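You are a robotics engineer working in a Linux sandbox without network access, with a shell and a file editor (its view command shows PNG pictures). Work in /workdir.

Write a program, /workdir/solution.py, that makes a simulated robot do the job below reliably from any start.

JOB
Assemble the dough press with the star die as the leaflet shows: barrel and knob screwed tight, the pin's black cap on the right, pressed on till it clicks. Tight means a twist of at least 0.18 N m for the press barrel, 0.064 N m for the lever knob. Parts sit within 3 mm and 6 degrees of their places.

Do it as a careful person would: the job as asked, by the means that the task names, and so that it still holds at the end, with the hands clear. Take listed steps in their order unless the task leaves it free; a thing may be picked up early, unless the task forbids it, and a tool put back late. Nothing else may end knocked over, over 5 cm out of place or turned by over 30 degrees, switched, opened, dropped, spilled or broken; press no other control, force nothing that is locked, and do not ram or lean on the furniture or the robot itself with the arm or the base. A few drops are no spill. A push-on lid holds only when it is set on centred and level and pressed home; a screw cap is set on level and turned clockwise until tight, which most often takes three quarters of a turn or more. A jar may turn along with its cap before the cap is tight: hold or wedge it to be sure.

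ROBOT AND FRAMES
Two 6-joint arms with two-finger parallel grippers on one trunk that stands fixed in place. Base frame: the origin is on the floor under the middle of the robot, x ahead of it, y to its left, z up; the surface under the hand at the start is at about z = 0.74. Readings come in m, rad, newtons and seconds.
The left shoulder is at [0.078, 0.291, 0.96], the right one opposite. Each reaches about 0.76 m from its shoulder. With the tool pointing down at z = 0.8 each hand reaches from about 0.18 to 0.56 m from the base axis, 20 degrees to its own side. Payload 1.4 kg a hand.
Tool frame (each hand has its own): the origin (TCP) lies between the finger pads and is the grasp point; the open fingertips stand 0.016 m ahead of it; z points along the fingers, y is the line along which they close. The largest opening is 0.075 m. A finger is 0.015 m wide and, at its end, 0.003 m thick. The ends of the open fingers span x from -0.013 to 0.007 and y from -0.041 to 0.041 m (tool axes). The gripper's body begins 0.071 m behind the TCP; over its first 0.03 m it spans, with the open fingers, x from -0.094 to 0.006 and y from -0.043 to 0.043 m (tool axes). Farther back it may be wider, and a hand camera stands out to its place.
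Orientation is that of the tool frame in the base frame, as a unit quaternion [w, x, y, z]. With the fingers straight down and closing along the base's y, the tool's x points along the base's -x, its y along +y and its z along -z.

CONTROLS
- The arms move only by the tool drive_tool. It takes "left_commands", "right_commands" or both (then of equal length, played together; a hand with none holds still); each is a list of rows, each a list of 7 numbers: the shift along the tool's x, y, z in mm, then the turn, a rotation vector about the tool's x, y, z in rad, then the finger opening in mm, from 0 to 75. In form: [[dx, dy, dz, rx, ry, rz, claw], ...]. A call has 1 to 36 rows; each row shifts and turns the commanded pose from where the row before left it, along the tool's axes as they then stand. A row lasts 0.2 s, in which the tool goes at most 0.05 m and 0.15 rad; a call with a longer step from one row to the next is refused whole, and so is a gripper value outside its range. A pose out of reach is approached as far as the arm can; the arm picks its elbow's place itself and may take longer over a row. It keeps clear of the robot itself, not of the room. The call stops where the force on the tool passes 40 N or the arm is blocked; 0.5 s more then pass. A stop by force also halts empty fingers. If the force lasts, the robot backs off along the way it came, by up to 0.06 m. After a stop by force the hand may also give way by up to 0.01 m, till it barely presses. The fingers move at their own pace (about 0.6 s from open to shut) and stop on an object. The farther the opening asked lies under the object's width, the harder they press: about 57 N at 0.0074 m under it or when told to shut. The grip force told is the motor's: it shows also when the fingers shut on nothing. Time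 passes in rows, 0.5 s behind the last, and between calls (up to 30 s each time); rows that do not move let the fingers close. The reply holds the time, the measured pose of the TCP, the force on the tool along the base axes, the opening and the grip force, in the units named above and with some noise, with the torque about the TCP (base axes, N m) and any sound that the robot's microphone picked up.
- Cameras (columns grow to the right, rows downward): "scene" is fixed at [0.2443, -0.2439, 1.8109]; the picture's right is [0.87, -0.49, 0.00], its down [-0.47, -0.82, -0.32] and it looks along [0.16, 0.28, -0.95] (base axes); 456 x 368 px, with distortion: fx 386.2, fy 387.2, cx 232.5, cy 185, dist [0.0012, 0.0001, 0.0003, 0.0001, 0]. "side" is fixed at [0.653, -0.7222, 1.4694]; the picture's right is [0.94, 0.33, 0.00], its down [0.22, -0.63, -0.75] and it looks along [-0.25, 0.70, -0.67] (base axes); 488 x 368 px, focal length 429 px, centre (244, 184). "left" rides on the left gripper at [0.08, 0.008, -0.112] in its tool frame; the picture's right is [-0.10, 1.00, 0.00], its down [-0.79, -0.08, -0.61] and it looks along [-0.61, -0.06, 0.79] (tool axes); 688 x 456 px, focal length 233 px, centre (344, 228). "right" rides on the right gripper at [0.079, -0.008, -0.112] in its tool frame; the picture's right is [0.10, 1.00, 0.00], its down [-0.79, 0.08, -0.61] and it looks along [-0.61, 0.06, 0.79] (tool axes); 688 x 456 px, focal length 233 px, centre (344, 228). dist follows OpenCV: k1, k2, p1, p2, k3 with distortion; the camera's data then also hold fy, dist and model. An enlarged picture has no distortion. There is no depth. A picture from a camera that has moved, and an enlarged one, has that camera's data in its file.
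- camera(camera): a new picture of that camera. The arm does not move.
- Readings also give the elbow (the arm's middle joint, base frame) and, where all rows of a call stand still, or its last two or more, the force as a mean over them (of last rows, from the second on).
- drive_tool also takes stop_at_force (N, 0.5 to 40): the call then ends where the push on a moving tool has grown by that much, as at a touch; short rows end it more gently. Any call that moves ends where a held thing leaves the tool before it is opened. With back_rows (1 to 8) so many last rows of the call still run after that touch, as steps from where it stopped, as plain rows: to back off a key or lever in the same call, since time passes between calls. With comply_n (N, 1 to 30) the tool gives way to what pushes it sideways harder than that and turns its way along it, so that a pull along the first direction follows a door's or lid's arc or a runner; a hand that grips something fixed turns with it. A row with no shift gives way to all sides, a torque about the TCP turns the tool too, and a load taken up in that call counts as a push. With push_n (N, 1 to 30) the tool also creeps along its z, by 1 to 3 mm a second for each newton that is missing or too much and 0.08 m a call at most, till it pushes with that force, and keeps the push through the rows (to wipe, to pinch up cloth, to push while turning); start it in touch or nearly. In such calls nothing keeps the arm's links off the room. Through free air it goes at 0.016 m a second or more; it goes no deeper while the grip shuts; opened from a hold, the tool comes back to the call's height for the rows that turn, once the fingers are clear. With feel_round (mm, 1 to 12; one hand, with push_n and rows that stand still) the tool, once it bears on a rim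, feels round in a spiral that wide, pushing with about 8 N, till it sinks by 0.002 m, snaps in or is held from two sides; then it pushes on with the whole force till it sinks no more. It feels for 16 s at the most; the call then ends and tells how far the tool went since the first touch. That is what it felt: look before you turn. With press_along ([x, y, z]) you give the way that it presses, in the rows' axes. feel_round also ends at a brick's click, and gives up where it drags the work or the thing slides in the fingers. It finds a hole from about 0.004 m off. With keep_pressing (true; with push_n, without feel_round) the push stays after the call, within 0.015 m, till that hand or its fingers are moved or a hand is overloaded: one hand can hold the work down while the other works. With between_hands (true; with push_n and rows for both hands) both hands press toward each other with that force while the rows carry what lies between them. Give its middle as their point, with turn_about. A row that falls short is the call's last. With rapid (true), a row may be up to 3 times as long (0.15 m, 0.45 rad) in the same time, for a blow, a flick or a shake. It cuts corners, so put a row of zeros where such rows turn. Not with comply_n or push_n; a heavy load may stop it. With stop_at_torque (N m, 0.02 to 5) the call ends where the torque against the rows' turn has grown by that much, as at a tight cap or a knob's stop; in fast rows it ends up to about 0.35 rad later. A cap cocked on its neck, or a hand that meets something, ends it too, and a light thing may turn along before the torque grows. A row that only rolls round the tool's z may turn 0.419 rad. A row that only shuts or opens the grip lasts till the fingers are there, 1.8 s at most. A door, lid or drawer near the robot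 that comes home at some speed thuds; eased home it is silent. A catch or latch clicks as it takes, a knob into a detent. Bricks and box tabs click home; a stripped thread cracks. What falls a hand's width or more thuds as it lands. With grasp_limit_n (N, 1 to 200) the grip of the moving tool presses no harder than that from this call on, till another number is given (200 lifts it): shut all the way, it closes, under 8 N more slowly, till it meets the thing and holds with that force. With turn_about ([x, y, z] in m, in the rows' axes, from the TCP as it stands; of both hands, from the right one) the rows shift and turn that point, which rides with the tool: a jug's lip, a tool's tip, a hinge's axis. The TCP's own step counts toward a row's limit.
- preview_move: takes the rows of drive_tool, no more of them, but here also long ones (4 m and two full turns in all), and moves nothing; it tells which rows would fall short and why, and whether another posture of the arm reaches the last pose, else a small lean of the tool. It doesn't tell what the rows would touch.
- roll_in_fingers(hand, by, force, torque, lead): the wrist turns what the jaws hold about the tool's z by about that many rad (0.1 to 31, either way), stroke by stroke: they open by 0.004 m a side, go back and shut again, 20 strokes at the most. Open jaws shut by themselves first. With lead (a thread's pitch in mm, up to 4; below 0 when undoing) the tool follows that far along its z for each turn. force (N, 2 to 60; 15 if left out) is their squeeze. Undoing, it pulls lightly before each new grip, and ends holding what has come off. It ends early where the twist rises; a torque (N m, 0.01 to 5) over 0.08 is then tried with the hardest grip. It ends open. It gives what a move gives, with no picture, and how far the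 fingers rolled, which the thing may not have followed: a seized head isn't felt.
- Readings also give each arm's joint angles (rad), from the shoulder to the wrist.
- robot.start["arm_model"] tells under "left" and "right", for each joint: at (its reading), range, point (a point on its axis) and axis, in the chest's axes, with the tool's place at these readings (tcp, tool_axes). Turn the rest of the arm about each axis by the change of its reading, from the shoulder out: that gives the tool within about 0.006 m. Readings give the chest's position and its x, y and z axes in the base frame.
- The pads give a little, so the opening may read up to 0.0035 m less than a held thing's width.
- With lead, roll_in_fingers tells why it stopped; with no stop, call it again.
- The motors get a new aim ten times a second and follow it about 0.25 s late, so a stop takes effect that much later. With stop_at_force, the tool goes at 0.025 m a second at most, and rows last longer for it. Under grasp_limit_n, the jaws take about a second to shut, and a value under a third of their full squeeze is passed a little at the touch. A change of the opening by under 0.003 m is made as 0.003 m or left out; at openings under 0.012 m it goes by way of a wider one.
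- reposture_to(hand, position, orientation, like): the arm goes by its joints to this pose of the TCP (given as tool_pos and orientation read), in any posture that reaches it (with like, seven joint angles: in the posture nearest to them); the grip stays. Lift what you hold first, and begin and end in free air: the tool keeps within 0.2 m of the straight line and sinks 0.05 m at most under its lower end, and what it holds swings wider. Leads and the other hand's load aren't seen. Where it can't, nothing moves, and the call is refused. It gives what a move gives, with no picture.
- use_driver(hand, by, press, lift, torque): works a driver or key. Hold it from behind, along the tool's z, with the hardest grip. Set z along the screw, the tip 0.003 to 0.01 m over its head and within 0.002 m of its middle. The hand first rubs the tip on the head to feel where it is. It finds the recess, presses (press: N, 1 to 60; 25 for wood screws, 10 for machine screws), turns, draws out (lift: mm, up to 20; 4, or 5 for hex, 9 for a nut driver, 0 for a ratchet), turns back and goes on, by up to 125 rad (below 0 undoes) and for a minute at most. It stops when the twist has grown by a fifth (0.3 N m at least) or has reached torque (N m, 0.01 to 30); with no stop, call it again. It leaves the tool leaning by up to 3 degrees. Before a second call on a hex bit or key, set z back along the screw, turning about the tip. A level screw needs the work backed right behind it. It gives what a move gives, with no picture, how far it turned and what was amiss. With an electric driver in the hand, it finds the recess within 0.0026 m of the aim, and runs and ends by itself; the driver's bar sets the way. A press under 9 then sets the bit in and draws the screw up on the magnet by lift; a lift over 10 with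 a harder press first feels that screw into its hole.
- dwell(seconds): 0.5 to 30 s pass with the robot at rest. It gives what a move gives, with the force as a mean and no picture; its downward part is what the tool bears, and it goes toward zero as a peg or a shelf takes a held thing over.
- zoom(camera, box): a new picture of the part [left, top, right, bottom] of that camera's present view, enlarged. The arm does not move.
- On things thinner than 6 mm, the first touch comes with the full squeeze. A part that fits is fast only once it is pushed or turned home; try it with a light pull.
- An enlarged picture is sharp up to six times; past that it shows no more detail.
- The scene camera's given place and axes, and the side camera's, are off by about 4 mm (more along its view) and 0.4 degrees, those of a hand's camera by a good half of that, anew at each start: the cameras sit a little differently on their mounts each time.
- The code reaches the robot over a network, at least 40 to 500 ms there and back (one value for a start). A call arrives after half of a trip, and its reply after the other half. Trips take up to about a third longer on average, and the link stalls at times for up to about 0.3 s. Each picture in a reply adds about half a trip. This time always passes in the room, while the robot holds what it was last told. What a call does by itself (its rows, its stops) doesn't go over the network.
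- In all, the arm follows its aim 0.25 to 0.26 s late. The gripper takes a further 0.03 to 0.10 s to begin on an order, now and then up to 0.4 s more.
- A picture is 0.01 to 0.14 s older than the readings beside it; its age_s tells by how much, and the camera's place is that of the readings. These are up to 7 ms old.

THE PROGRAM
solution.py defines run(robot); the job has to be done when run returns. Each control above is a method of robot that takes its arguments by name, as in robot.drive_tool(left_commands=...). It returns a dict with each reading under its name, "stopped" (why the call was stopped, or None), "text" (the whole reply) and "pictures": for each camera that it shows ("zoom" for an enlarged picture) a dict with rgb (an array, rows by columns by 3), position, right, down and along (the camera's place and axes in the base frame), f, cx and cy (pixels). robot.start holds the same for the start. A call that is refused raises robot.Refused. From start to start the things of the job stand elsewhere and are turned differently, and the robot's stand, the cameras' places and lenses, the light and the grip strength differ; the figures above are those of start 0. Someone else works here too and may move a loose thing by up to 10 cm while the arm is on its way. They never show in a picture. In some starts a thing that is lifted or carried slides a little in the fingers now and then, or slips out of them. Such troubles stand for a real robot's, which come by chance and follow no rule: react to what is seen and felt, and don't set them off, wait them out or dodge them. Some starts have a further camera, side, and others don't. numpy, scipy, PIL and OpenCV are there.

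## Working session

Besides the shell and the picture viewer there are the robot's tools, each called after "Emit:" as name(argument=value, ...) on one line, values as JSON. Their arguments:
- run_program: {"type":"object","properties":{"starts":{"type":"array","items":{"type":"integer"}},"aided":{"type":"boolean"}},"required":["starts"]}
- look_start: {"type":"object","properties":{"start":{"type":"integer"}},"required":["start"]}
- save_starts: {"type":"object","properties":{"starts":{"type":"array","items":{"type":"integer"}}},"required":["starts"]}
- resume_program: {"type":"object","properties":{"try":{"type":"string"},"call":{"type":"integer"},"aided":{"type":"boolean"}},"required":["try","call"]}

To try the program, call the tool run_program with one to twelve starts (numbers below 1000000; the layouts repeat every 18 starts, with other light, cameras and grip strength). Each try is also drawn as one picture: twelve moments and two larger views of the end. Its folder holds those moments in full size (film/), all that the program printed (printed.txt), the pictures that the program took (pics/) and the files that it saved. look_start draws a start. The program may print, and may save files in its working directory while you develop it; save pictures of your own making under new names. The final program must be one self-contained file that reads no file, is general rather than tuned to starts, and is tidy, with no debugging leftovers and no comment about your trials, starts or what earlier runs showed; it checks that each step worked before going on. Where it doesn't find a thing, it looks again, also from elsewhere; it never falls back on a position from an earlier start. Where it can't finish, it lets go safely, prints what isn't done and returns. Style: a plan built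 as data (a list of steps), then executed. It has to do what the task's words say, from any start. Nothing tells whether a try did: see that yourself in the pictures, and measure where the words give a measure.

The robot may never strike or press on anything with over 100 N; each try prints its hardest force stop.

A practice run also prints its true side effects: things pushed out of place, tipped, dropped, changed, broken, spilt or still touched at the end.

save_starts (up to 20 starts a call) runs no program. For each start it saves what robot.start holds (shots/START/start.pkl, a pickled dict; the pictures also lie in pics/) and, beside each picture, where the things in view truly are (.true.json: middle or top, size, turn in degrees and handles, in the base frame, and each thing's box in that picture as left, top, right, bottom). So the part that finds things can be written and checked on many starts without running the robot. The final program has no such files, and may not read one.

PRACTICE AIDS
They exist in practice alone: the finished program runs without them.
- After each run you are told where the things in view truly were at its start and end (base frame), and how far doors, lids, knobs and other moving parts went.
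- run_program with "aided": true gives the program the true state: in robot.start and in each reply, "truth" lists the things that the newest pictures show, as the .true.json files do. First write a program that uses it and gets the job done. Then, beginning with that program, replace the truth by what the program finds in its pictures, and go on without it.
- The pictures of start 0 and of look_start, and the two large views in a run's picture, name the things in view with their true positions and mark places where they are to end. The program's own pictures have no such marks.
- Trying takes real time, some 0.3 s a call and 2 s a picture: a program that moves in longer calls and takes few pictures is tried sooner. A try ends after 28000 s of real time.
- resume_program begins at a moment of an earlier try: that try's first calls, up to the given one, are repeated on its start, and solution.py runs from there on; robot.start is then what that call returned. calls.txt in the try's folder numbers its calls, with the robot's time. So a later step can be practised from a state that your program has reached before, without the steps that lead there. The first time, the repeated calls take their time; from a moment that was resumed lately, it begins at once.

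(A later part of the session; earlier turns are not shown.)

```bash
    arm.part, arm.hold, arm.load = name, hold, Body(SHAPES[name], shift(y=-(held @ relative)[1, 3]) @ held)


'''+s[b:]
s=s.replace('''    at = close_on(cell, arm, name, relative, see)
    take_on(arm, name, carry.hold, at)
    arm.load.at = shift(y=-carry_middle(arm)) @ arm.load.at
''','''    take_on(arm, name, carry.hold, close_on(cell, arm, name, relative, see), relative)
''')
open(p,'w').write(s)
p='/workdir/src/f_arms.py'; s=open(p).read()
s=s.replace('''    @property
    def tip(self):''','''    @property
    def engaged(self):
        return self.exit is not None

    @property
    def tip(self):''')
open(p,'w').write(s)
E
cat > src/k_stand.py <<'E'


# ---------------------------------------------------------------- measuring the hands, and setting the stand right

def calibrate(cell):
    """Each hand looks at the stand from three postures that differ widely."""
    for arm in cell.arms.values():
        tools, joints = viewpoints(cell, arm, carry(cell.stand, (0, 10, 70)))
        if not len(tools):
            continue
        tuck(cell, cell.other(arm))
        taken = [np.median(joints, 0) + 0.1 * cell.troubles * cell.random.normal(size=6)]
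        for choose in (np.argmin, np.argmax, np.argmax):
            index = choose(cdist(joints, taken).min(1))
            taken.append(joints[index])
            cell.travel(arm, tools[index])
            cell.see_stand(arm)


STAND_LIFT, STAND_WEIGHT, STAND_MIDDLE = 14.0, 3.5, np.array([0, 28, 45])


def placing(at):
    return np.array([at[0, 3], at[1, 3], yaw_of(at)])


def awkwardness(places):
    """How ill a place of the stand (x, y, yaw) suits the left hand with the pin and the right one with the post."""
    x, y, yaw = np.moveaxis(places, -1, 0)
    return ((x - 470) / 65) ** 2 + ((y - 45) / 100) ** 2 + (wrap(yaw + 105 * DEG) / (18 * DEG)) ** 2


def footprint_gaps(places, points):
    """The free space between the stand's base at some places and the nearest of some points."""
    x, y = np.moveaxis(points[:, :2] - places[..., None, :2], -1, 0)
    cos, sin = np.cos(places[..., 2:]), np.sin(places[..., 2:])
    across, along = np.abs(cos * x + sin * y) - BASE_HALF[0], np.abs(cos * y - sin * x) - BASE_HALF[1]
    return (np.hypot(np.maximum(across, 0), np.maximum(along, 0)) + np.minimum(np.maximum(across, along), 0)).min(-1)


def ground_plan(body):
    points = body.corners() if body.shapes[0].paint == "white" and not hasattr(body.shapes[0], "balls") else body.balls()[:, :3]
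    return np.unique((points[:, :2] / 8).round(), axis=0) * 8


def stand_routes(cell):
    """Ways to shift the stand just above the table, the best first, each with the loose parts that are in its way."""
    start = placing(cell.stand)
    plans = {name: ground_plan(Body(SHAPES[name], at)) for name, at in cell.loose.items() if name != "pin" or at[2, 2] < 0.9}
    movable = {name: points for name, points in plans.items() if name in SEATS}
    rim = GRID[(cell.inland > 0) & (cell.inland <= 5)][::4]
    fixed = np.concatenate([points for name, points in plans.items() if name not in SEATS] + [rim[:, :2]]
                           + [ground_plan(body) for body in cell.clutter] + [np.c_[cell.backdrop.foot, GRID[0, :, 1]][::3]])
    fixed = fixed[np.linalg.norm(fixed - start[:2], axis=1) < 420]

    def costs(paths):
        def short(points):
            gaps = footprint_gaps(paths, points)
            least = min(footprint_gaps(start, points) - 1, 12)
            return np.maximum(np.maximum(least - gaps.min(1), 24 - gaps[:, -1]), 0)

        blocking = {name: short(points) > 0 for name, points in movable.items()}
        length = np.linalg.norm(np.diff(paths, axis=1) * [1, 1, 100], axis=2).sum(1)
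        return awkwardness(paths[:, -1]) + 0.4 * short(fixed) + sum(blocking.values()) + 0.002 * length, blocking

    goals = np.array(list(itertools.product(range(430, 521, 10), range(-50, 121, 10), np.arange(-113, -92, 4) * DEG)))
    routes = []
    for goal in goals[np.argsort(costs(goals[:, None])[0])[:60:3]]:
        turned = wrap(goal[2] - start[2])
        for angle in [turned] + [turned - 2 * np.pi * np.sign(turned)] * (abs(turned) > 2.2):
            sways = cell.random.normal(0, 45, (120, 1, 2)) + cell.random.normal(0, 15, (120, 2, 2))
            knots = start[:2] + np.sort(cell.random.random((120, 2, 1)), 1) * (goal - start)[:2] + sways
            knots[0] = start[:2], goal[:2]
            ends = np.ones((120, 1))
            paths = np.concatenate([np.linspace(a, b, count, endpoint=False, axis=1) for a, b, count in (
                (ends * start, np.c_[knots[:, 0], ends * start[2]], 4),
                (np.c_[knots[:, 0], ends * start[2]], np.c_[knots[:, 1], ends * (start[2] + angle)], 14),
                (np.c_[knots[:, 1], ends * (start[2] + angle)], ends * [*goal[:2], start[2] + angle], 4))]
                + [(ends * [*goal[:2], start[2] + angle])[:, None]], 1)
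            cost, blocking = costs(paths)
            best = cost.argmin()
            routes.append((cost[best], paths[best], [name for name in blocking if blocking[name][best]]))
    return sorted(routes, key=lambda route: route[0])


def first_leg(cell, path):
    """The arm, the hold and the piece of a path with which the fewest and easiest carries of the stand begin."""
    handling = HANDLING["stand"]
    tools = np.array([on_table(*place) for place in path])[None] @ handling.holds[:, None]
    marks = np.concatenate([rate_stances(cell, arm, tools, handling.lift * EZ, handling.wide, ["stand"], len(path))
                            for arm in cell.arms.values()])
    dislike, effort, leg = np.tile(handling.dislike, 2), np.zeros(len(path)), None
    for first in range(len(path) - 2, -1, -1):
        worst = np.minimum.accumulate(marks[:, first:], 1)[:, 1:]
        efforts = np.where(worst > 0.4, 2 - worst + dislike[:, None] + effort[first + 1:], np.inf)
        effort[first], leg = efforts.min(), np.unravel_index(efforts.argmin(), efforts.shape)
    if np.isinf(effort[0]):
        return None
    arm, hold = divmod(leg[0], len(handling.holds))
    return list(cell.arms.values())[arm], hold, path[:leg[1] + 2]


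def carry_stand(cell, arm, hold, path):
    handling = HANDLING["stand"]
    relative = handling.holds[hold]
    arm.claw = arm.opening = handling.wide
    approach(cell, arm, shift(z=handling.lift) @ cell.stand @ relative)
    at = close_on(cell, arm, "stand", relative, lambda: cell.see_stand(arm))
    take_on(arm, "stand", hold, at, relative)
    grip = invert(at) @ arm.tool @ shift(y=-(invert(at @ relative) @ arm.tool)[1, 3])
    lifted = arm.joints_for(np.array([shift(z=STAND_LIFT) @ on_table(*place) @ grip for place in path]))
    landed = arm.joints_for(on_table(*path[-1]) @ grip)
    postures = np.r_[eased(arm.hand, np.r_[[arm.joints], lifted[:1]], 5), eased(arm.hand, lifted, 11),
                     eased(arm.hand, np.r_[lifted[-1:], [landed]], 4)]
    bearing = np.array([arm.strain(joints, STAND_WEIGHT * EZ, carry(invert(grip), STAND_MIDDLE)) for joints in postures])
    bearing[[0, 1, -2, -1]] *= [[0.3], [0.7], [0.5], [0]]
    stopped = cell.drive({arm: arm.lead(postures)[0][1:] + bearing})
    now = arm.tool @ invert(grip)
    cell.calibration.set_stand(on_table(*placing(now)), 6.0)
    arm.exit = arm.tool[:3, 3] + handling.lift * EZ
    let_go(cell, arm, handling.wide)
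    if stopped:
        raise Trouble(f"the {arm.hand} arm was stopped: {stopped}")
    cell.see_stand(arm)


def place_stand(cell):
    """Turns and shifts the stand to where both hands can work on it."""
    for _ in range(10):
        held = [arm.part for arm in cell.arms.values() if arm.part]
        if held:
            set_aside(cell, held[0])
        find(cell, "stand")
        now, cell.reserved = awkwardness(placing(cell.stand)), []
        routes = stand_routes(cell) if now > 0.9 else []
        if not routes or now < min(awkwardness(routes[0][1][-1]) + 0.5, 2):
            return
        leg, path, blocking = next(((leg, path, blocking) for _, path, blocking in routes[:8]
                                    for leg in [first_leg(cell, path)] if leg), (None, None, None))
        if leg is None:
            raise Trouble("no way to carry the stand")
        if blocking:
            cell.reserved = [Body(SHAPES["stand"][:1], on_table(*place)) for place in path[::2]]
            set_aside(cell, blocking[0])
        else:
            carry_stand(cell, *leg)
    raise Trouble("the stand does not get to a good place")
E
rm src/k_steps.py; cat > src/l_steps.py <<'E'


# ---------------------------------------------------------------- fitting parts

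def standoff(arm, seat):
    """How far the held part still stands back from a seat along its axis."""
    return carry(invert(seat) @ arm.tool, arm.tip)[2]


def slide(cell, arm, target, pace=2.0):
    """Takes the held part straight toward a pose, in or near touch."""
    cell.glide(arm, tool_for(arm, target), pace, arm.tip, free=False)
    cell.calibration.doubt_stand(0.7)


def wiggle(cell, arm, target, radius=3.0):
    """Presses the held part toward a pose while its foot is urged round in a circle."""
    angles = np.linspace(0, 3 * np.pi, 16)
    sizes = radius * np.minimum(np.sin(angles / 3) * 3, 1)
    tools = [tool_for(arm, target @ shift(r * np.cos(a), r * np.sin(a))) for r, a in zip(sizes, angles)]
    cell.move(arm, arm.joints_for(np.array(tools)))
    cell.calibration.doubt_stand(0.7)


SEARCH = [(0, 0), (0, 0)] + [(r * np.cos(a), r * np.sin(a)) for r, a in zip([1.6] * 4 + [2.8] * 6, np.arange(10) * 2.4)]


def enter(cell, arm, seat, clear, depth=7.0):
    """Leads the held part's foot into the mouth that lies clear mm back from its seat. Returns the seat as seen."""
    for x, y in SEARCH:
        found = align(cell, arm, seat @ shift(x, y, clear + 6)) @ seat
        for _ in range(2):
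            slide(cell, arm, found @ shift(x, y, clear - depth))
            if standoff(arm, found) < clear - depth / 2:
                return found @ shift(x / 2, y / 2)
        cell.glide(arm, tool_for(arm, found @ shift(z=clear + 6)), about=arm.tip)
    raise Trouble(f"the {arm.part} does not go in")


def bottom(cell, arm, seat, beyond=3.0):
    """Slides the held part on until it goes no farther; returns how far it then stands back from its seat."""
    for _ in range(4):
        before = standoff(arm, seat)
        slide(cell, arm, seat @ shift(z=-beyond), 3.0 if before > 15 else 2.0)
        if standoff(arm, seat) < 1.0 or before - standoff(arm, seat) < 0.7:
            break
    return standoff(arm, seat)


def mount(cell, arm, at):
    """Leaves the held part on the stand."""
    cell.mounted[arm.part] = at
    let_go(cell, arm, HANDLING[arm.part].slack)


def look_from(cell, place, way, hand=None):
    """Takes an idle hand to where its camera sees a place on the stand from about one way; returns its arm."""
    target, views = carry(cell.stand, place), []
    for arm in cell.arms.values():
        tools = viewpoints(cell, arm, target, (70, 110, 150))[0] if hand in (None, arm.hand) and not arm.engaged else []
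        for tool in tools:
            sight = (tool @ arm.mount)[:3, 3] - target
            views.append((angle_between(sight, cell.stand[:3, :3] @ way) + np.linalg.norm(sight) / 500, arm, tool))
    if not views:
        raise Trouble("no way to look at the press")
    _, arm, tool = views[np.argmin([view[0] for view in views] + 0.1 * cell.troubles * cell.random.random(len(views)))]
    approach(cell, arm, tool)
    arm.exit = None
    return arm


SEEN_FROM = {"dish": (0.6, -1, 0.7), "die": (0.3, -1, 1.2), "barrel": (0.5, -1, 1), "piston": (0.5, -1, 1),
             "lever": (-1, -0.5, 1), "pin": (-0.5, -1, 1.2), "cap": (0.5, -1, 1.2), "knob": (-1, -0.5, 0.6)}


def inspect(cell, name, arm=None, fits=lambda off: True):
    """Looks how a part sits, first with this arm as it stands. Returns the arm, and the part's pose relative to its seat.

    One that does not fit counts as loose again, and one that is not seen as lost.
    """
    expected, seen = cell.mounted[name], False
    for looser in (0, 0, 4)[arm is None:]:
        arm = arm or look_from(cell, Body(SHAPES[name], expected).corners().mean(0), SEEN_FROM[name])
        cell.mounted[name] = expected
        seen = cell.see_mounted(arm, name, cell.see_stand(arm), looser=looser)
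        off = invert(SEATS[name]) @ cell.mounted[name]
        if seen and fits(off):
            return arm, off
        arm = None
    at = cell.mounted.pop(name)
    if seen:
        cell.loose[name] = cell.stand @ at
    raise Trouble(f"the {name} does not sit right")


def within(across, low, high, tilt=4.0):
    """A test for a part's pose relative to its seat."""
    return lambda off: np.hypot(*off[:2, 3]) < across and low < off[2, 3] < high and angle_between(off[:3, 2], EZ) < tilt * DEG


def drop_in(cell, name, clear, depth=7.0, hover=20.0, rest=0.0):
    """Sets a round part into or onto the mouth that is clear mm above where it comes to rest."""
    arm, seat = None, SEATS[name] @ shift(z=rest)
    if name not in cell.mounted:
        arm = fetch(cell, name, seat, (clear + hover) * EZ)
        found = enter(cell, arm, seat, clear, depth)
        if bottom(cell, arm, found) > 5:
            wiggle(cell, arm, found @ shift(z=-2), 2.0)
        mount(cell, arm, seat)
    inspect(cell, name, arm, within(2.5, rest - 3.5, rest + (2.2 if rest == 0 else 3.5)))


def nudge(cell, name, face):
    """Pushes a part home along the stand's y, with the fingertips on its face."""
    start, end = shift(y=min((cell.mounted[name] - SEATS[name])[1, 3], 0)) @ SEATS[name] @ face, SEATS[name] @ face
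    way = cell.stand[:3, :3] @ ((start - end)[:3, 3] - 9 * EY)
    arm, relative = Stances(cell, "nudge", cell.stand @ end, way, 0, [name]).best(cell, f"push the {name}")
    arm.claw = arm.opening = 0.0
    approach(cell, arm, cell.stand @ shift(0, -14, 20) @ start @ relative)
    stand = cell.see_stand(arm)
    cell.settle(arm, stand @ shift(y=-8) @ start @ relative)
    cell.mounted[name] = SEATS[name]
    cell.glide(arm, stand @ shift(y=-6) @ end @ relative, 5, free=False)
    for _ in range(2):
        cell.glide(arm, stand @ shift(y=1.5) @ end @ relative, 2, free=False)
    cell.calibration.doubt_stand(1.5)
    arm.exit = (stand @ shift(0, -35, 20) @ end @ relative)[:3, 3]
    withdraw(cell, arm)
    return arm


def slide_dish(cell):
    arm, start = None, shift(0, -68, BASE_TOP)
    if "dish" not in cell.mounted:
        arm = fetch(cell, "dish", start, 35 * EZ)
        bottom(cell, arm, align(cell, arm, shift(z=7) @ start) @ start, 1.5)
        mount(cell, arm, start)
    for _ in range(4):
        _, off = inspect(cell, "dish", arm, lambda off: abs(off[0, 3]) < 7 and within(90, -3, 3)(off))
        if np.hypot(*off[:2, 3]) < 2.3:
            return
        arm = nudge(cell, "dish", shift(y=-27))
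    raise Trouble("the dish does not reach its stop")


def lay_lever(cell):
    """Lowers the lever into the slot and slides it against the slot's end, where the holes line up."""
    arm, short = None, SEATS["lever"] @ shift(y=-4)
    if "lever" not in cell.mounted:
        arm = fetch(cell, "lever", short, 45 * EZ)
        slide(cell, arm, enter(cell, arm, short, 25, 9) @ shift(z=8), 3)
        found = cell.see_stand(arm) @ short
        check_load(cell, arm)
        slide(cell, arm, found @ shift(z=0.5))
        for _ in range(2):
            slide(cell, arm, found @ shift(y=5.5))
        mount(cell, arm, SEATS["lever"])
    for _ in range(4):
        arm, off = inspect(cell, "lever", arm, lambda off: within(12, -3, 3)(off) and abs(carry(off, 72 * EY)[2]) < 2)
        if off[1, 3] > -1.0:
            return
        arm, off = inspect(cell, "lever")
        if off[1, 3] > -1.0:
            return
        arm = nudge(cell, "lever", shift(y=-84))
    raise Trouble("the lever does not reach the end of the slot")


def straining(arm, posture, force, about=(0, 0, 0)):
    """Aims that lead softly to where the arm, held at a posture, exerts a force."""
    strain = arm.strain(posture, force, about)
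    return np.linspace(arm.aim, posture + strain + arm.lag.at(np.sign(strain) * (np.abs(strain) > 0.004) * 0.7), 4)[1:]


def hold_post(cell):
    """The right hand takes the post from the right and leans on it."""
    handling, back = HANDLING["post"], np.array([35.0, 0, 25])
    stances = Stances(cell, "post", cell.stand, cell.stand[:3, :3] @ back, handling.wide, hand="right")
    arm, relative = stances.best(cell, "hold the post")
    arm.claw = arm.opening = handling.wide
    approach(cell, arm, cell.stand @ shift(*back) @ relative)
    stand = cell.see_stand(arm)
    close_on(cell, arm, "post", relative, lambda: stand)
    cell.drive({arm: straining(arm, arm.joints, -8 * EZ)})
    cell.calibration.doubt_stand(2)
    return arm


def advance_pin(cell, arm):
    """Pushes the pin through the post and the lever step by step, till the fingertips are at the post."""
    seat, stalls = SEATS["pin"], 0
    found = align(cell, arm, seat @ shift(z=60)) @ seat
    best = 55.0
    while stalls < len(SEARCH):
        x, y = SEARCH[stalls]
        before = standoff(arm, found)
        target = found @ shift(x, y, max(before - 11, 1))
        slide(cell, arm, target)
        if before - standoff(arm, found) < 5 and before > 12:
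            wiggle(cell, arm, found @ shift(z=standoff(arm, found) - 7))
        found = cell.see_stand(arm) @ seat
        check_load(cell, arm)
        now = standoff(arm, found)
        if now < 6.5 or 0 < before - now < 1 and now < 11:
            return now
        if now < best - 2.5:
            best, stalls = now, 0
        elif before - now < 3:
            stalls += 1
            cell.glide(arm, tool_for(arm, found @ shift(*SEARCH[stalls % len(SEARCH)], now + 5)), about=arm.tip, free=False)
    cell.checked.discard("lever")
    raise Trouble("the pin does not go through")


def insert_pin(cell):
    arm = None
    if "pin" not in cell.mounted:
        arm = fetch(cell, "pin", shift(-3) @ SEATS["pin"], -66 * EX, hand="left")
        helper = hold_post(cell)
        mount_at = SEATS["pin"] @ shift(z=advance_pin(cell, arm))
        arm.exit = arm.tool[:3, 3] - 26 * cell.stand[:3, 0]
        mount(cell, arm, mount_at)
        let_go(cell, helper, helper.opening)
    inspect(cell, "pin", arm, within(3, -3, 14, 6))


def touch_pin(cell):
    """The left fingertips push the pin's head against the post and stay on it. Returns the arm and the touching point."""
    seat = SEATS["pin"]
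    out = max((invert(seat) @ cell.mounted["pin"])[2, 3], 0)
    way = -(22 + out) * cell.stand[:3, 0]
    arm, relative = Stances(cell, "press", cell.stand @ seat, way, 0, ["pin"], hand="left").best(cell, "press on the pin")
    arm.claw = arm.opening = 0.0
    approach(cell, arm, shift(*way) @ cell.stand @ seat @ relative)
    found, edge = cell.see_stand(arm) @ seat, np.array([5.5, 0, 16])
    cell.settle(arm, found @ shift(z=out + 6) @ relative, about=edge)
    for _ in range(2):
        cell.glide(arm, found @ shift(z=-2) @ relative, 2, edge, free=False)
    cell.relax(arm)
    cell.calibration.doubt_stand(1.5)
    cell.mounted["pin"] = seat
    return arm, edge


def press_cap(cell):
    """Sets the cap on the pin's tip; then both hands press toward each other, harder and harder, till it clicks."""
    seat = SEATS["cap"]
    if "cap" in cell.mounted:
        stances = Stances(cell, "cap", cell.stand @ shift(3) @ seat, 28 * cell.stand[:3, 0], HANDLING["cap"].slack, ["cap"], hand="right")
        right, relative = stances.best(cell, "take the cap")
        right.claw = right.opening = HANDLING["cap"].slack
        approach(cell, right, cell.stand @ shift(31) @ seat @ relative)
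        left, edge = touch_pin(cell)
        found = cell.see_stand(right) @ shift(3) @ seat
        close_on(cell, right, "cap", relative, lambda: found)
        tip = carry(invert(relative), (0, 0, 0))
    else:
        right = fetch(cell, "cap", shift(3) @ seat, 28 * EX, hand="right")
        left, edge = touch_pin(cell)
        bottom(cell, right, enter(cell, right, seat, 14.2, 6))
        cell.relax(right)
        tip, cell.mounted["cap"], right.opening = right.tip, seat, HANDLING["cap"].slack
        right.part, right.load = None, None
    presses, cell.heard = [(left, left.joints, edge, 1), (right, right.joints, tip, -1)], ""
    for force in (3, 6, 9, 12, 15, 18, 22, 26, 30, 34):
        cell.drive({arm: straining(arm, posture, sign * force * cell.stand[:3, 0], about) for arm, posture, about, sign in presses})
        if heard_click(cell):
            break
    cell.drive({arm: np.linspace(arm.aim, posture + arm.lag.at(0), 7)[1:] for arm, posture, _, _ in presses})
    cell.calibration.doubt_stand(2)
    for arm in (right, left):
        withdraw(cell, arm)
    if not heard_click(cell):
        inspect(cell, "cap", right)
        raise Trouble("the cap did not click")


def heard_click(cell):
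    return any(word in line for line in cell.heard.splitlines() if "heard" in line for word in ("snap", "click"))


# ---------------------------------------------------------------- screwing

class Thread:
    """How a part is screwed on: the squeeze and the push (N), the twist that counts as tight (N m) and the most strokes."""

    def __init__(self, squeeze, push, twist, strokes):
        self.squeeze, self.push, self.twist, self.strokes = squeeze, push, twist, strokes


THREADS = {"barrel": Thread(25, 8, 0.27, 16), "knob": Thread(20, 4, 0.15, 34)}


def stroke_plan(cell, name, at):
    """The arm, its tool pose relative to a part and the angle of the longest easy clockwise stroke."""
    handling, best = HANDLING[name], (0, None, None, None)
    tools = at @ ROLLS[None] @ handling.holds[:, None]
    for arm in cell.arms.values():
        marks = rate_stances(cell, arm, tools, 12 * EZ, handling.slack, [name])
        marks *= 1 - 0.05 * min(cell.troubles, 4) * cell.random.random((len(marks), 1))
        for count in range(4, 12):
            runs = np.min([np.roll(marks, -i, 1) for i in range(count)], 0)
            runs = np.where(runs > 0, runs + 0.05 * count - 2 * handling.dislike[:, None], 0)
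            hold, first = np.unravel_index(runs.argmax(), runs.shape)
            if runs.max() > best[0]:
                best = runs.max(), arm, invert(at) @ tools[hold, first], (count - 1) * 15 * DEG
    if best[1] is None:
        raise Trouble(f"no way to turn the {name}")
    return best[1:]


def arc(arm, at, relative, start, end, step):
    """Postures that take the tool round an upright axis, clockwise for growing angles."""
    angles = np.linspace(start, end, int(abs(end - start) / step) + 2)[1:]
    return arm.joints_for(at @ turns(EZ, -angles) @ relative)


def stroke(cell, arm, at, span, thread, step=0.07):
    """Turns the gripped part about the upright axis of a pose and presses it down.

    Returns the angle turned, and whether the twist has risen to the tight one.
    """
    relative, about, stiff = invert(at) @ arm.tool, carry(invert(arm.tool), at[:3, 3]), False
    for start, end in zip(np.linspace(0, span, 4), np.linspace(0, span, 4)[1:]):
        path = arc(arm, at, relative, start, end, step)
        aims = arm.lead(path)[0] + [arm.strain(joints, -thread.push * EZ, about) for joints in np.r_[[arm.joints], path]]
        if start == 0:
            cell.drive({arm: np.linspace(arm.aim, aims[0], 4)[1:]})
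            easy = arm.torque[2]
        stopped = cell.drive({arm: aims[1:]}, stop_at_torque=thread.twist)
        if stopped and "torque" not in stopped:
            raise Trouble(f"the {arm.hand} arm was stopped: {stopped}")
        stiff = bool(stopped) or arm.torque[2] - easy > thread.twist + 0.05
        if stiff:
            break
    cell.relax(arm)
    cell.calibration.doubt_stand(2.5)
    return -yaw_of(invert(at) @ arm.tool @ invert(relative)), stiff


def seat_of(cell, name):
    """Where a part belongs in the stand's frame; the knob follows the lever, which has some play."""
    return shift(*carry(cell.mounted["lever"], STUD)) if name == "knob" else SEATS[name]


def see_threaded(cell, arm, name):
    """The pose of a part on its thread as this hand sees it, and its height over its seat."""
    view = cell.look(arm, [Body(SHAPES[part], cell.stand @ at) for part, at in [("stand", UPRIGHT), *cell.mounted.items()]])
    stand, height = cell.see_stand(arm, view), (cell.mounted[name] - seat_of(cell, name))[2, 3]
    if name == "knob":
        cell.see_mounted(arm, "lever", stand, view)
    seat = seat_of(cell, name)
    cell.mounted[name] = seat @ shift(z=height)
    if not cell.see_mounted(arm, name, stand):
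        withdraw(cell, arm)
        inspect(cell, name, None, within(9, -5, 16, 8))
        raise Trouble(f"the {name} is not seen between the fingers")
    return stand @ shift(*cell.mounted[name][:3, 3]), (cell.mounted[name] - seat)[2, 3]


def screw_tight(cell, name):
    """Turns a part stroke by stroke till it is down and a fresh stroke meets the tight twist at once."""
    thread, at = THREADS[name], cell.stand @ shift(*cell.mounted[name][:3, 3])
    arm, relative, span = stroke_plan(cell, name, at)
    arm.claw = arm.opening = HANDLING[name].slack
    approach(cell, arm, shift(z=25) @ at @ relative)
    stiff = False
    for _ in range(thread.strokes):
        at, height = see_threaded(cell, arm, name)
        if np.linalg.norm((at @ relative - arm.tool)[:3, 3]) > 1.5:
            cell.settle(arm, at @ relative)
        cell.set_claw(arm, 0.0, grasp_limit_n=thread.squeeze)
        if not holds_width(arm, HANDLING[name].widths).any():
            raise Trouble(f"the fingers missed the {name}")
        grip = invert(at) @ arm.tool
        angle, stiff = stroke(cell, arm, at, span, thread, 0.035 if stiff else 0.07)
        arm.exit = arm.tool[:3, 3] + 30 * EZ
        if stiff and angle < 20 * DEG and height < 2.5:
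            withdraw(cell, arm)
            return
        cell.set_claw(arm, arm.opening)
        cell.move(arm, arc(arm, at, blend(grip, relative, 1), angle, 0, 0.12), free=True)
    raise Trouble(f"the {name} does not get tight")


def start_knob(cell):
    """Sets the knob on the stud and gives it a first turn before letting go, so that it cannot topple."""
    arm = None
    if "knob" not in cell.mounted:
        arm = fetch(cell, "knob", seat_of(cell, "knob") @ shift(z=4), 30 * EZ, sweep=8)
        for height in (22, 17):
            cell.see_mounted(arm, "lever", cell.see_stand(arm))
            seat = seat_of(cell, "knob")
            if height == 22:
                align(cell, arm, seat @ shift(z=height))
        bottom(cell, arm, enter(cell, arm, seat @ shift(z=4), 6.7, 4))
        cell.relax(arm)
        stroke(cell, arm, pose(None, carry(arm.tool, arm.tip)), 120 * DEG, THREADS["knob"])
        arm.exit = arm.tool[:3, 3] + 30 * EZ
        mount(cell, arm, seat @ shift(z=7))
    inspect(cell, "knob", arm, within(9, -4, 12, 6))


def centre_lever(cell):
    """Takes the lever by its knob to the middle of its play."""
    arm = None
    for _ in range(4):
        arm, off = inspect(cell, "lever", arm)
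        aside = carry(off, STUD)[0]
        if abs(aside) < 1.5:
            return
        handling, cell.mounted["knob"] = HANDLING["knob"], seat_of(cell, "knob")
        at = cell.stand @ cell.mounted["knob"]
        arm, relative = Stances(cell, "knob", at, 25 * EZ, handling.slack, ["knob"]).best(cell, "take the knob")
        arm.claw = arm.opening = handling.slack
        approach(cell, arm, shift(z=25) @ at @ relative)
        at = close_on(cell, arm, "knob", relative, lambda: see_threaded(cell, arm, "knob")[0], 15.0)
        middle = cell.see_stand(arm) @ shift(0, *cell.mounted["knob"][1:3, 3])
        cell.settle(arm, middle @ relative, 0.8)
        cell.mounted["lever"], cell.mounted["knob"] = SEATS["lever"], SEATS["knob"]
        let_go(cell, arm, handling.slack)
    raise Trouble("the lever does not stay in the middle")


def seat_pin(cell):
    """Takes up the pin's play, so that its head lies against the post."""
    arm = None
    for _ in range(3):
        arm, off = inspect(cell, "pin", arm)
        if off[2, 3] < 1.5:
            return
        arm, _ = touch_pin(cell)
        withdraw(cell, arm)
    raise Trouble("the pin's head stands off")
E
cat > src/m_plan.py <<'E'


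# ---------------------------------------------------------------- the plan

def find_parts(cell):
    survey(cell, ["stand", *SEATS])


def clear_hands(cell):
    for arm in cell.arms.values():
        park(cell, arm)


# What each step does, the part that it fits, and how.
PLAN = [
    ("find the stand and the parts", None, find_parts, {}),
    ("measure the hands against the stand", None, calibrate, {}),
    ("set the stand where both hands reach it", None, place_stand, {}),
    ("slide the dish under the shelf", "dish", slide_dish, {}),
    ("lay the star die on the neck", "die", drop_in, dict(name="die", clear=6, depth=6, hover=25)),
    ("set the barrel on the neck", "barrel", drop_in, dict(name="barrel", clear=12.2, rest=6.8)),
    ("screw the barrel tight", "barrel", screw_tight, dict(name="barrel")),
    ("put the piston in the barrel", "piston", drop_in, dict(name="piston", clear=51, depth=8, hover=18)),
    ("lay the lever in the slot", "lever", lay_lever, {}),
    ("push the pin in from the left", "pin", insert_pin, {}),
    ("press the cap on from the right till it clicks", "cap", press_cap, {}),
    ("set the knob on the stud", "knob", start_knob, {}),
    ("screw the knob tight", "knob", screw_tight, dict(name="knob")),
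    ("centre the lever", "lever", centre_lever, {}),
    ("push the pin's head home", "pin", seat_pin, {}),
    ("take the hands clear", None, clear_hands, {}),
]
TRIES = 7


def get_free(cell):
    """Takes both hands out of the work; a part that is still in the fingers stays there."""
    for arm in cell.arms.values():
        if arm.part and not holds_width(arm, HANDLING[arm.part].widths[arm.hold]):
            arm.part, arm.load = None, None
        try:
            cell.relax(arm)
            withdraw(cell, arm)
        except Trouble as trouble:
            print(f"while withdrawing: {trouble}")


def give_up(cell):
    get_free(cell)
    for arm in cell.arms.values():
        try:
            if arm.part:
                put_down(cell, plan_carry(cell, arm.part))
            park(cell, arm)
        except Trouble as trouble:
            print(f"while letting go: {trouble}")


def run(robot):
    cell, troubles, todo, shaken = Cell(robot), [0] * len(PLAN), list(range(len(PLAN))), False
    while todo and troubles[todo[0]] < TRIES:
        words, part, action, options = PLAN[todo[0]]
        cell.troubles = troubles[todo[0]]
        try:
            if shaken:
                get_free(cell)
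                survey(cell, ["stand"])
            action(cell, **options)
            print(f"done: {words}")
            todo, shaken = todo[1:], False
        except (Trouble, robot.Refused) as trouble:
            print(f"trouble with '{words}': {trouble}")
            troubles[todo[0]] += 1
            undone = [i for i in range(todo[0]) if PLAN[i][1] and (PLAN[i][1] not in cell.mounted or PLAN[i][1] in cell.doubted)]
            todo, shaken = sorted({*undone, *todo}), True
            cell.doubted.clear()
    if todo:
        give_up(cell)
        print("not done: " + "; ".join(PLAN[i][0] for i in todo))
E
sed -i 's/cell.checked.discard("lever")/cell.doubted.add("lever")/' src/l_steps.py
sed -i 's/self.loose, self.mounted, self.lost_stand = {}, {}, True/self.loose, self.mounted, self.doubted, self.lost_stand = {}, {}, set(), True/' src/g_cell.py
python3 tools/build.py; python3 -c "import solution"; python3 -m pyflakes solution.py 2>&1 | head
```

```text
python3.13: No module named pyflakes
```

```bash
cd /workdir; ls; wc -l src/*; cat src/a_head.py src/b_kin.py src/c_shapes.py
```

```text
exp
pics
runs
shots
solution.py
src
start0
tools
view
   100 src/a_head.py
    52 src/b_kin.py
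   169 src/c_shapes.py
   141 src/d_parts.py
   244 src/e_vision.py
   205 src/f_arms.py
   233 src/g_cell.py
   231 src/h_survey.py
   165 src/i_grips.py
   147 src/j_handle.py
   147 src/k_stand.py
   434 src/l_steps.py
    79 src/m_plan.py
  2347 total
"""Assembles the dough press. Lengths are in millimetres, angles in radians, poses are 4x4 matrices."""
import itertools

import cv2
import numpy as np
from scipy.ndimage import maximum_filter1d, median_filter, minimum_filter1d
from scipy.spatial import ConvexHull
from scipy.spatial.distance import cdist
from scipy.spatial.transform import Rotation

TABLE_Z = 740.0
EX, EY, EZ = np.eye(3)
DEG = np.pi / 180


class Trouble(Exception):
    """A step did not work."""


# ---------------------------------------------------------------- poses

def unit(v):
    v = np.asarray(v, float)
    return v / np.maximum(np.linalg.norm(v, axis=-1, keepdims=True), 1e-12)


def pose(rotation=None, place=(0, 0, 0)):
    out = np.eye(4)
    if rotation is not None:
        out[:3, :3] = rotation
    out[:3, 3] = place
    return out


def shift(x=0.0, y=0.0, z=0.0):
    return pose(None, (x, y, z))


def turn(axis, angle=1.0):
    return pose(cv2.Rodrigues(np.asarray(axis, float) * angle)[0])


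def turns(axis, angles):
    """A stack of turns about one unit axis."""
    angles, cross = np.asarray(angles, float)[..., None, None], np.zeros((4, 4))
    cross[:3, :3] = np.cross(np.eye(3), axis)
    return np.eye(4) + np.sin(angles) * cross + (1 - np.cos(angles)) * cross @ cross


def invert(a):
    return pose(a[:3, :3].T, -a[:3, :3].T @ a[:3, 3])


def carry(a, points):
    points = np.asarray(points, float)
    return points @ np.swapaxes(a[..., :3, :3], -1, -2) + (a[:, None, :3, 3] if a.ndim > 2 else a[:3, 3])


def rotvec(a):
    return Rotation.from_matrix(a[:3, :3]).as_rotvec()


def step_pose(v):
    """Pose of a shift v[:3] and a rotation vector v[3:]."""
    return pose(turn(v[3:6])[:3, :3], v[:3])


def step_between(a, b):
    d = invert(a) @ b
    return np.r_[d[:3, 3], rotvec(d)]


def blend(a, b, share):
    return a @ step_pose(step_between(a, b) * share)


def yaw_of(a):
    return np.arctan2(a[1, 0], a[0, 0])


def wrap(angle):
    return (angle + np.pi) % (2 * np.pi) - np.pi


def angle_between(u, v):
    return np.arccos(np.clip(unit(u) @ unit(v), -1, 1))


def swing(u, v):
    """The least rotation that takes direction u to direction v."""
    return turn(unit(np.cross(u, v)), angle_between(u, v))


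def on_table(x, y, yaw=0.0):
    return shift(x, y, TABLE_Z) @ turn(EZ, yaw)


def down(yaw=0.0, pitch=0.0, lean=0.0):
    """Tool pointing down with its body toward yaw; pitch swings the fingers that way, lean to the left of it."""
    return turn(EZ, yaw) @ turn(EX, lean) @ turn(EY, np.pi - pitch)


# ---------------------------------------------------------------- arm kinematics

SIDES = {"left": 1, "right": -1}
JOINT_LOW = np.array([-2.55, -1.536, -1.536, -1.536, -1.536, -2.059])
JOINT_HIGH = np.array([2.55, 2.059, 1.483, 1.536, 1.536, 2.059])
JOINT_AXES = np.array([EZ, EY, EY, EY, EZ, EX])
LINKS = np.array([[60, 0, 960], [20, 0, 0], [0, 0, 264], [245, 0, 60], [74, 0, 0], [0, 0, 0]], float)
WRIST_TO_TOOL = pose([[0, 0, 1], [0, 1, 0], [-1, 0, 0]], (166.3, 0, -44.0))


def joint_frames(hand, joints):
    """The frames behind each of the six joints, then the tool; joints may be a stack."""
    frames, frame = [], shift(y=300 * SIDES[hand])
    for link, axis, angle in zip(LINKS, JOINT_AXES, np.transpose(joints)):
        frame = frame @ shift(*link) @ turns(axis, angle)
        frames.append(frame)
    return frames + [frame @ WRIST_TO_TOOL]


def tool_at(hand, joints):
    return joint_frames(hand, joints)[-1]


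def joints_for(hand, tool):
    """Joint angles of the elbow-up posture for a tool pose or a stack of them; nan beyond the arm's length."""
    wrist = tool @ invert(WRIST_TO_TOOL)
    x, y, z = (wrist[..., :3, 3] - [60, 300 * SIDES[hand], 960]).T
    base = np.arctan2(y, x)
    r = turns(EZ, -base) @ wrist
    pitch, roll = np.arctan2(-r[..., 2, 0], r[..., 0, 0]), np.arctan2(-r[..., 1, 2], r[..., 1, 1])
    yaw = np.arcsin(np.clip(r[..., 1, 0], -1, 1))
    out, up = np.hypot(x, y) - 20 - 74 * np.cos(pitch), z + 74 * np.sin(pitch)
    upper, fore, span = 264.0, np.hypot(245, 60), np.hypot(out, up)
    with np.errstate(invalid="ignore"):
        shoulder = np.arctan2(out, up) - np.arccos((upper ** 2 + span ** 2 - fore ** 2) / (2 * upper * span))
        elbow = np.arccos((span ** 2 - upper ** 2 - fore ** 2) / (2 * upper * fore)) - np.arctan2(245, 60)
    return np.stack([base, shoulder, elbow, wrap(pitch - shoulder - elbow), yaw, roll], -1)


def joint_room(joints):
    """How far the nearest joint is from its end; a nearly straight elbow or folded wrist counts as near its end."""
    rooms = np.minimum(joints - JOINT_LOW, JOINT_HIGH - joints).min(-1)
    rooms = np.minimum(rooms, np.minimum(0.5 * (joints[..., 2] + 1.1), 1.35 - np.abs(joints[..., 4])))
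    return np.nan_to_num(rooms, nan=-1.0)


def jacobian(hand, joints, point):
    """Speed of a point that rides with the tool (m) and the tool's turning, for each joint's speed."""
    axes = [(frame[:3, :3] @ axis, frame[:3, 3]) for frame, axis in zip(joint_frames(hand, joints), JOINT_AXES)]
    return np.array([np.r_[np.cross(axis, point - origin) / 1000, axis] for axis, origin in axes]).T


# ---------------------------------------------------------------- shapes

ROOMY = 25.0


def along_line(a, b, step):
    n = max(int(np.linalg.norm(b - a) / step), 1)
    return a + ((np.arange(n) + 0.5) / n)[:, None] * (b - a), np.tile(unit(b - a), (n, 1))


def along_circle(radius, step):
    n = max(int(2 * np.pi * radius / step), 12)
    a = (np.arange(n) + 0.5) * 2 * np.pi / n
    return radius * np.c_[np.cos(a), np.sin(a), 0 * a], np.c_[-np.sin(a), np.cos(a), 0 * a]


def points_as_balls(points, radius=0.0):
    return np.c_[points, np.full(len(points), radius)]


class Convex:
    """The hull of some corners; it hides and blocks things but has no edges to look for."""
    smooth = False

    def __init__(self, paint, corners):
        self.paint, self.corners = paint, np.array(corners, float)
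        planes = ConvexHull(self.corners).equations
        self.planes = planes[np.unique(planes.round(4) + 0.0, axis=0, return_index=True)[1]]

    def hit(self, eye, rays):
        rate, height = rays @ self.planes[:, :3].T, self.planes[:, :3] @ eye + self.planes[:, 3]
        t = -height / np.where(np.abs(rate) < 1e-9, 1e-9, rate)
        enter, leave = np.where(rate < -1e-9, t, 0).max(1), np.where(rate < -1e-9, np.inf, t).min(1)
        return np.where(enter < leave, enter, np.inf)

    def distance(self, points):
        return (points @ self.planes[:, :3].T + self.planes[:, 3]).max(1)

    def edges(self, eye, step):
        return []


class Block(Convex):
    """A box with slightly rounded edges."""

    def __init__(self, paint, x, y, z, rounding=0.5, plain=False):
        self.paint, self.rounding, self.plain = paint, rounding, plain
        self.low, self.high = np.array([x, y, z], float).T
        self.corners = np.array(list(itertools.product(x, y, z)), float)
        self.planes = np.r_[np.c_[np.eye(3), -self.high], np.c_[-np.eye(3), self.low]]

    def distance(self, points):
        d = np.maximum(self.low - points, points - self.high)
        return np.linalg.norm(np.maximum(d, 0), axis=1) + np.minimum(d.max(1), 0)

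    def balls(self):
        sides = [(a, b) for a, b in itertools.combinations(self.corners, 2) if (a != b).sum() == 1]
        return points_as_balls(np.concatenate([self.corners] + [along_line(a, b, 14)[0] for a, b in sides]))

    def edges(self, eye, step):
        out, core = [], (self.low + self.rounding, self.high - self.rounding)
        for k, i, j in itertools.product(range(3), (0, 1), (0, 1)) if not self.plain else ():
            u, v = (k + 1) % 3, (k + 2) % 3
            a, outward = core[0].copy(), np.zeros(3)
            a[u], a[v], outward[u], outward[v] = core[i][u], core[j][v], 2 * i - 1, 2 * j - 1
            b = a.copy()
            b[k] = core[1][k]
            facing = (eye - a)[[u, v]] * outward[[u, v]] > 0
            if not facing.any():
                continue
            if not facing.all():
                across = np.cross(np.eye(3)[k], eye - a)
                outward = across * np.sign(across @ outward)
            points, tangents = along_line(a, b, step)
            out.append((points + self.rounding * unit(outward), tangents))
        return out


class Turned:
    """A body of revolution about its frame's z. The profile lists (radius, z); rims names those that show.

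    A smooth one shows its rims only against the background.
    """

    def __init__(self, paint, profile, frame=None, rims=None, smooth=False):
        self.paint, self.profile, self.smooth = paint, np.array(profile, float), smooth
        self.frame = np.eye(4) if frame is None else frame
        self.back = invert(self.frame)
        self.rims = self.profile if rims is None else self.profile[list(rims)]
        self.spans = list(zip(self.profile, np.roll(self.profile, -1, 0)))
        self.radius, self.z = self.profile[:, 0].max(), (self.profile[:, 1].min(), self.profile[:, 1].max())
        r = self.radius
        self.corners = carry(self.frame, list(itertools.product((-r, r), (-r, r), self.z)))

    def hit(self, eye, rays):
        o, d = carry(self.back, eye), rays @ self.back[:3, :3].T
        dd, od, oo = (d[:, :2] ** 2).sum(1), d[:, :2] @ o[:2], o[:2] @ o[:2]
        nearest = np.full(len(d), np.inf)
        with np.errstate(all="ignore"):
            for (r0, z0), (r1, z1) in self.spans:
                if z0 == z1:
                    t = (z0 - o[2]) / d[:, 2]
                    square = oo + 2 * od * t + dd * t * t
                    found = [(t, (square - r0 * r0) * (square - r1 * r1) <= 0)]
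                else:
                    slope = (r1 - r0) / (z1 - z0)
                    r, dr = r0 + slope * (o[2] - z0), slope * d[:, 2]
                    a, b, c = dd - dr * dr, od - r * dr, oo - r * r
                    root = np.sqrt(b * b - a * c)
                    found = [(t, (o[2] + t * d[:, 2] - z0) * (o[2] + t * d[:, 2] - z1) <= 0)
                             for t in ((-b - root) / a, (-b + root) / a)]
                for t, within in found:
                    nearest = np.where(within & (t > 0) & (t < nearest), t, nearest)
        return nearest

    def distance(self, points):
        p = carry(self.back, points)
        d = np.c_[np.hypot(p[:, 0], p[:, 1]) - self.radius, np.maximum(self.z[0] - p[:, 2], p[:, 2] - self.z[1])]
        return np.linalg.norm(np.maximum(d, 0), axis=1) + np.minimum(d.max(1), 0)

    def balls(self):
        heights = np.linspace(*self.z, 2 + int((self.z[1] - self.z[0]) / 20))
        return points_as_balls(carry(self.frame, np.concatenate([along_circle(self.radius, 12)[0] + z * EZ for z in heights])))

    def edges(self, eye, step):
        o, out = carry(self.back, eye), []
        for r, z in self.rims:
            if r > 0:
                points, tangents = along_circle(r, step)
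                out.append((points + z * EZ, tangents))
        for (r0, z0), (r1, z1) in self.spans:
            if z1 - z0 < 2 or r0 == 0:
                continue
            cos = (r0 + (r1 - r0) / (z1 - z0) * (o[2] - z0)) / max(np.hypot(o[0], o[1]), 1e-6)
            for sign in (-1, 1) if abs(cos) < 1 else ():
                a = np.arctan2(o[1], o[0]) + sign * np.arccos(cos)
                radial = np.array([np.cos(a), np.sin(a), 0])
                out.append(along_line(r0 * radial + z0 * EZ, r1 * radial + z1 * EZ, step))
        return [(carry(self.frame, p), t @ self.frame[:3, :3].T) for p, t in out]


class Body:
    """Shapes at a pose."""

    def __init__(self, shapes, at):
        self.shapes, self.at = shapes, at

    def corners(self):
        return carry(self.at, np.concatenate([shape.corners for shape in self.shapes]))

    def balls(self):
        return carry_balls(self.at, np.concatenate([shape.balls() for shape in self.shapes]))

    def gaps(self, balls):
        """The free space between each ball and the body, as far as it is small."""
        points, out = carry(invert(self.at), balls[:, :3]), np.full(len(balls), ROOMY)
        for shape in self.shapes:
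            reach = balls[:, 3:] + ROOMY
            near = np.flatnonzero(((points > shape.corners.min(0) - reach) & (points < shape.corners.max(0) + reach)).all(1))
            if len(near):
                out[near] = np.minimum(out[near], shape.distance(points[near]) - balls[near, 3])
        return out


def carry_balls(at, balls):
    centres = carry(at, balls[:, :3])
    return np.concatenate([centres, np.broadcast_to(balls[:, 3:], centres.shape[:-1] + (1,))], -1)
```

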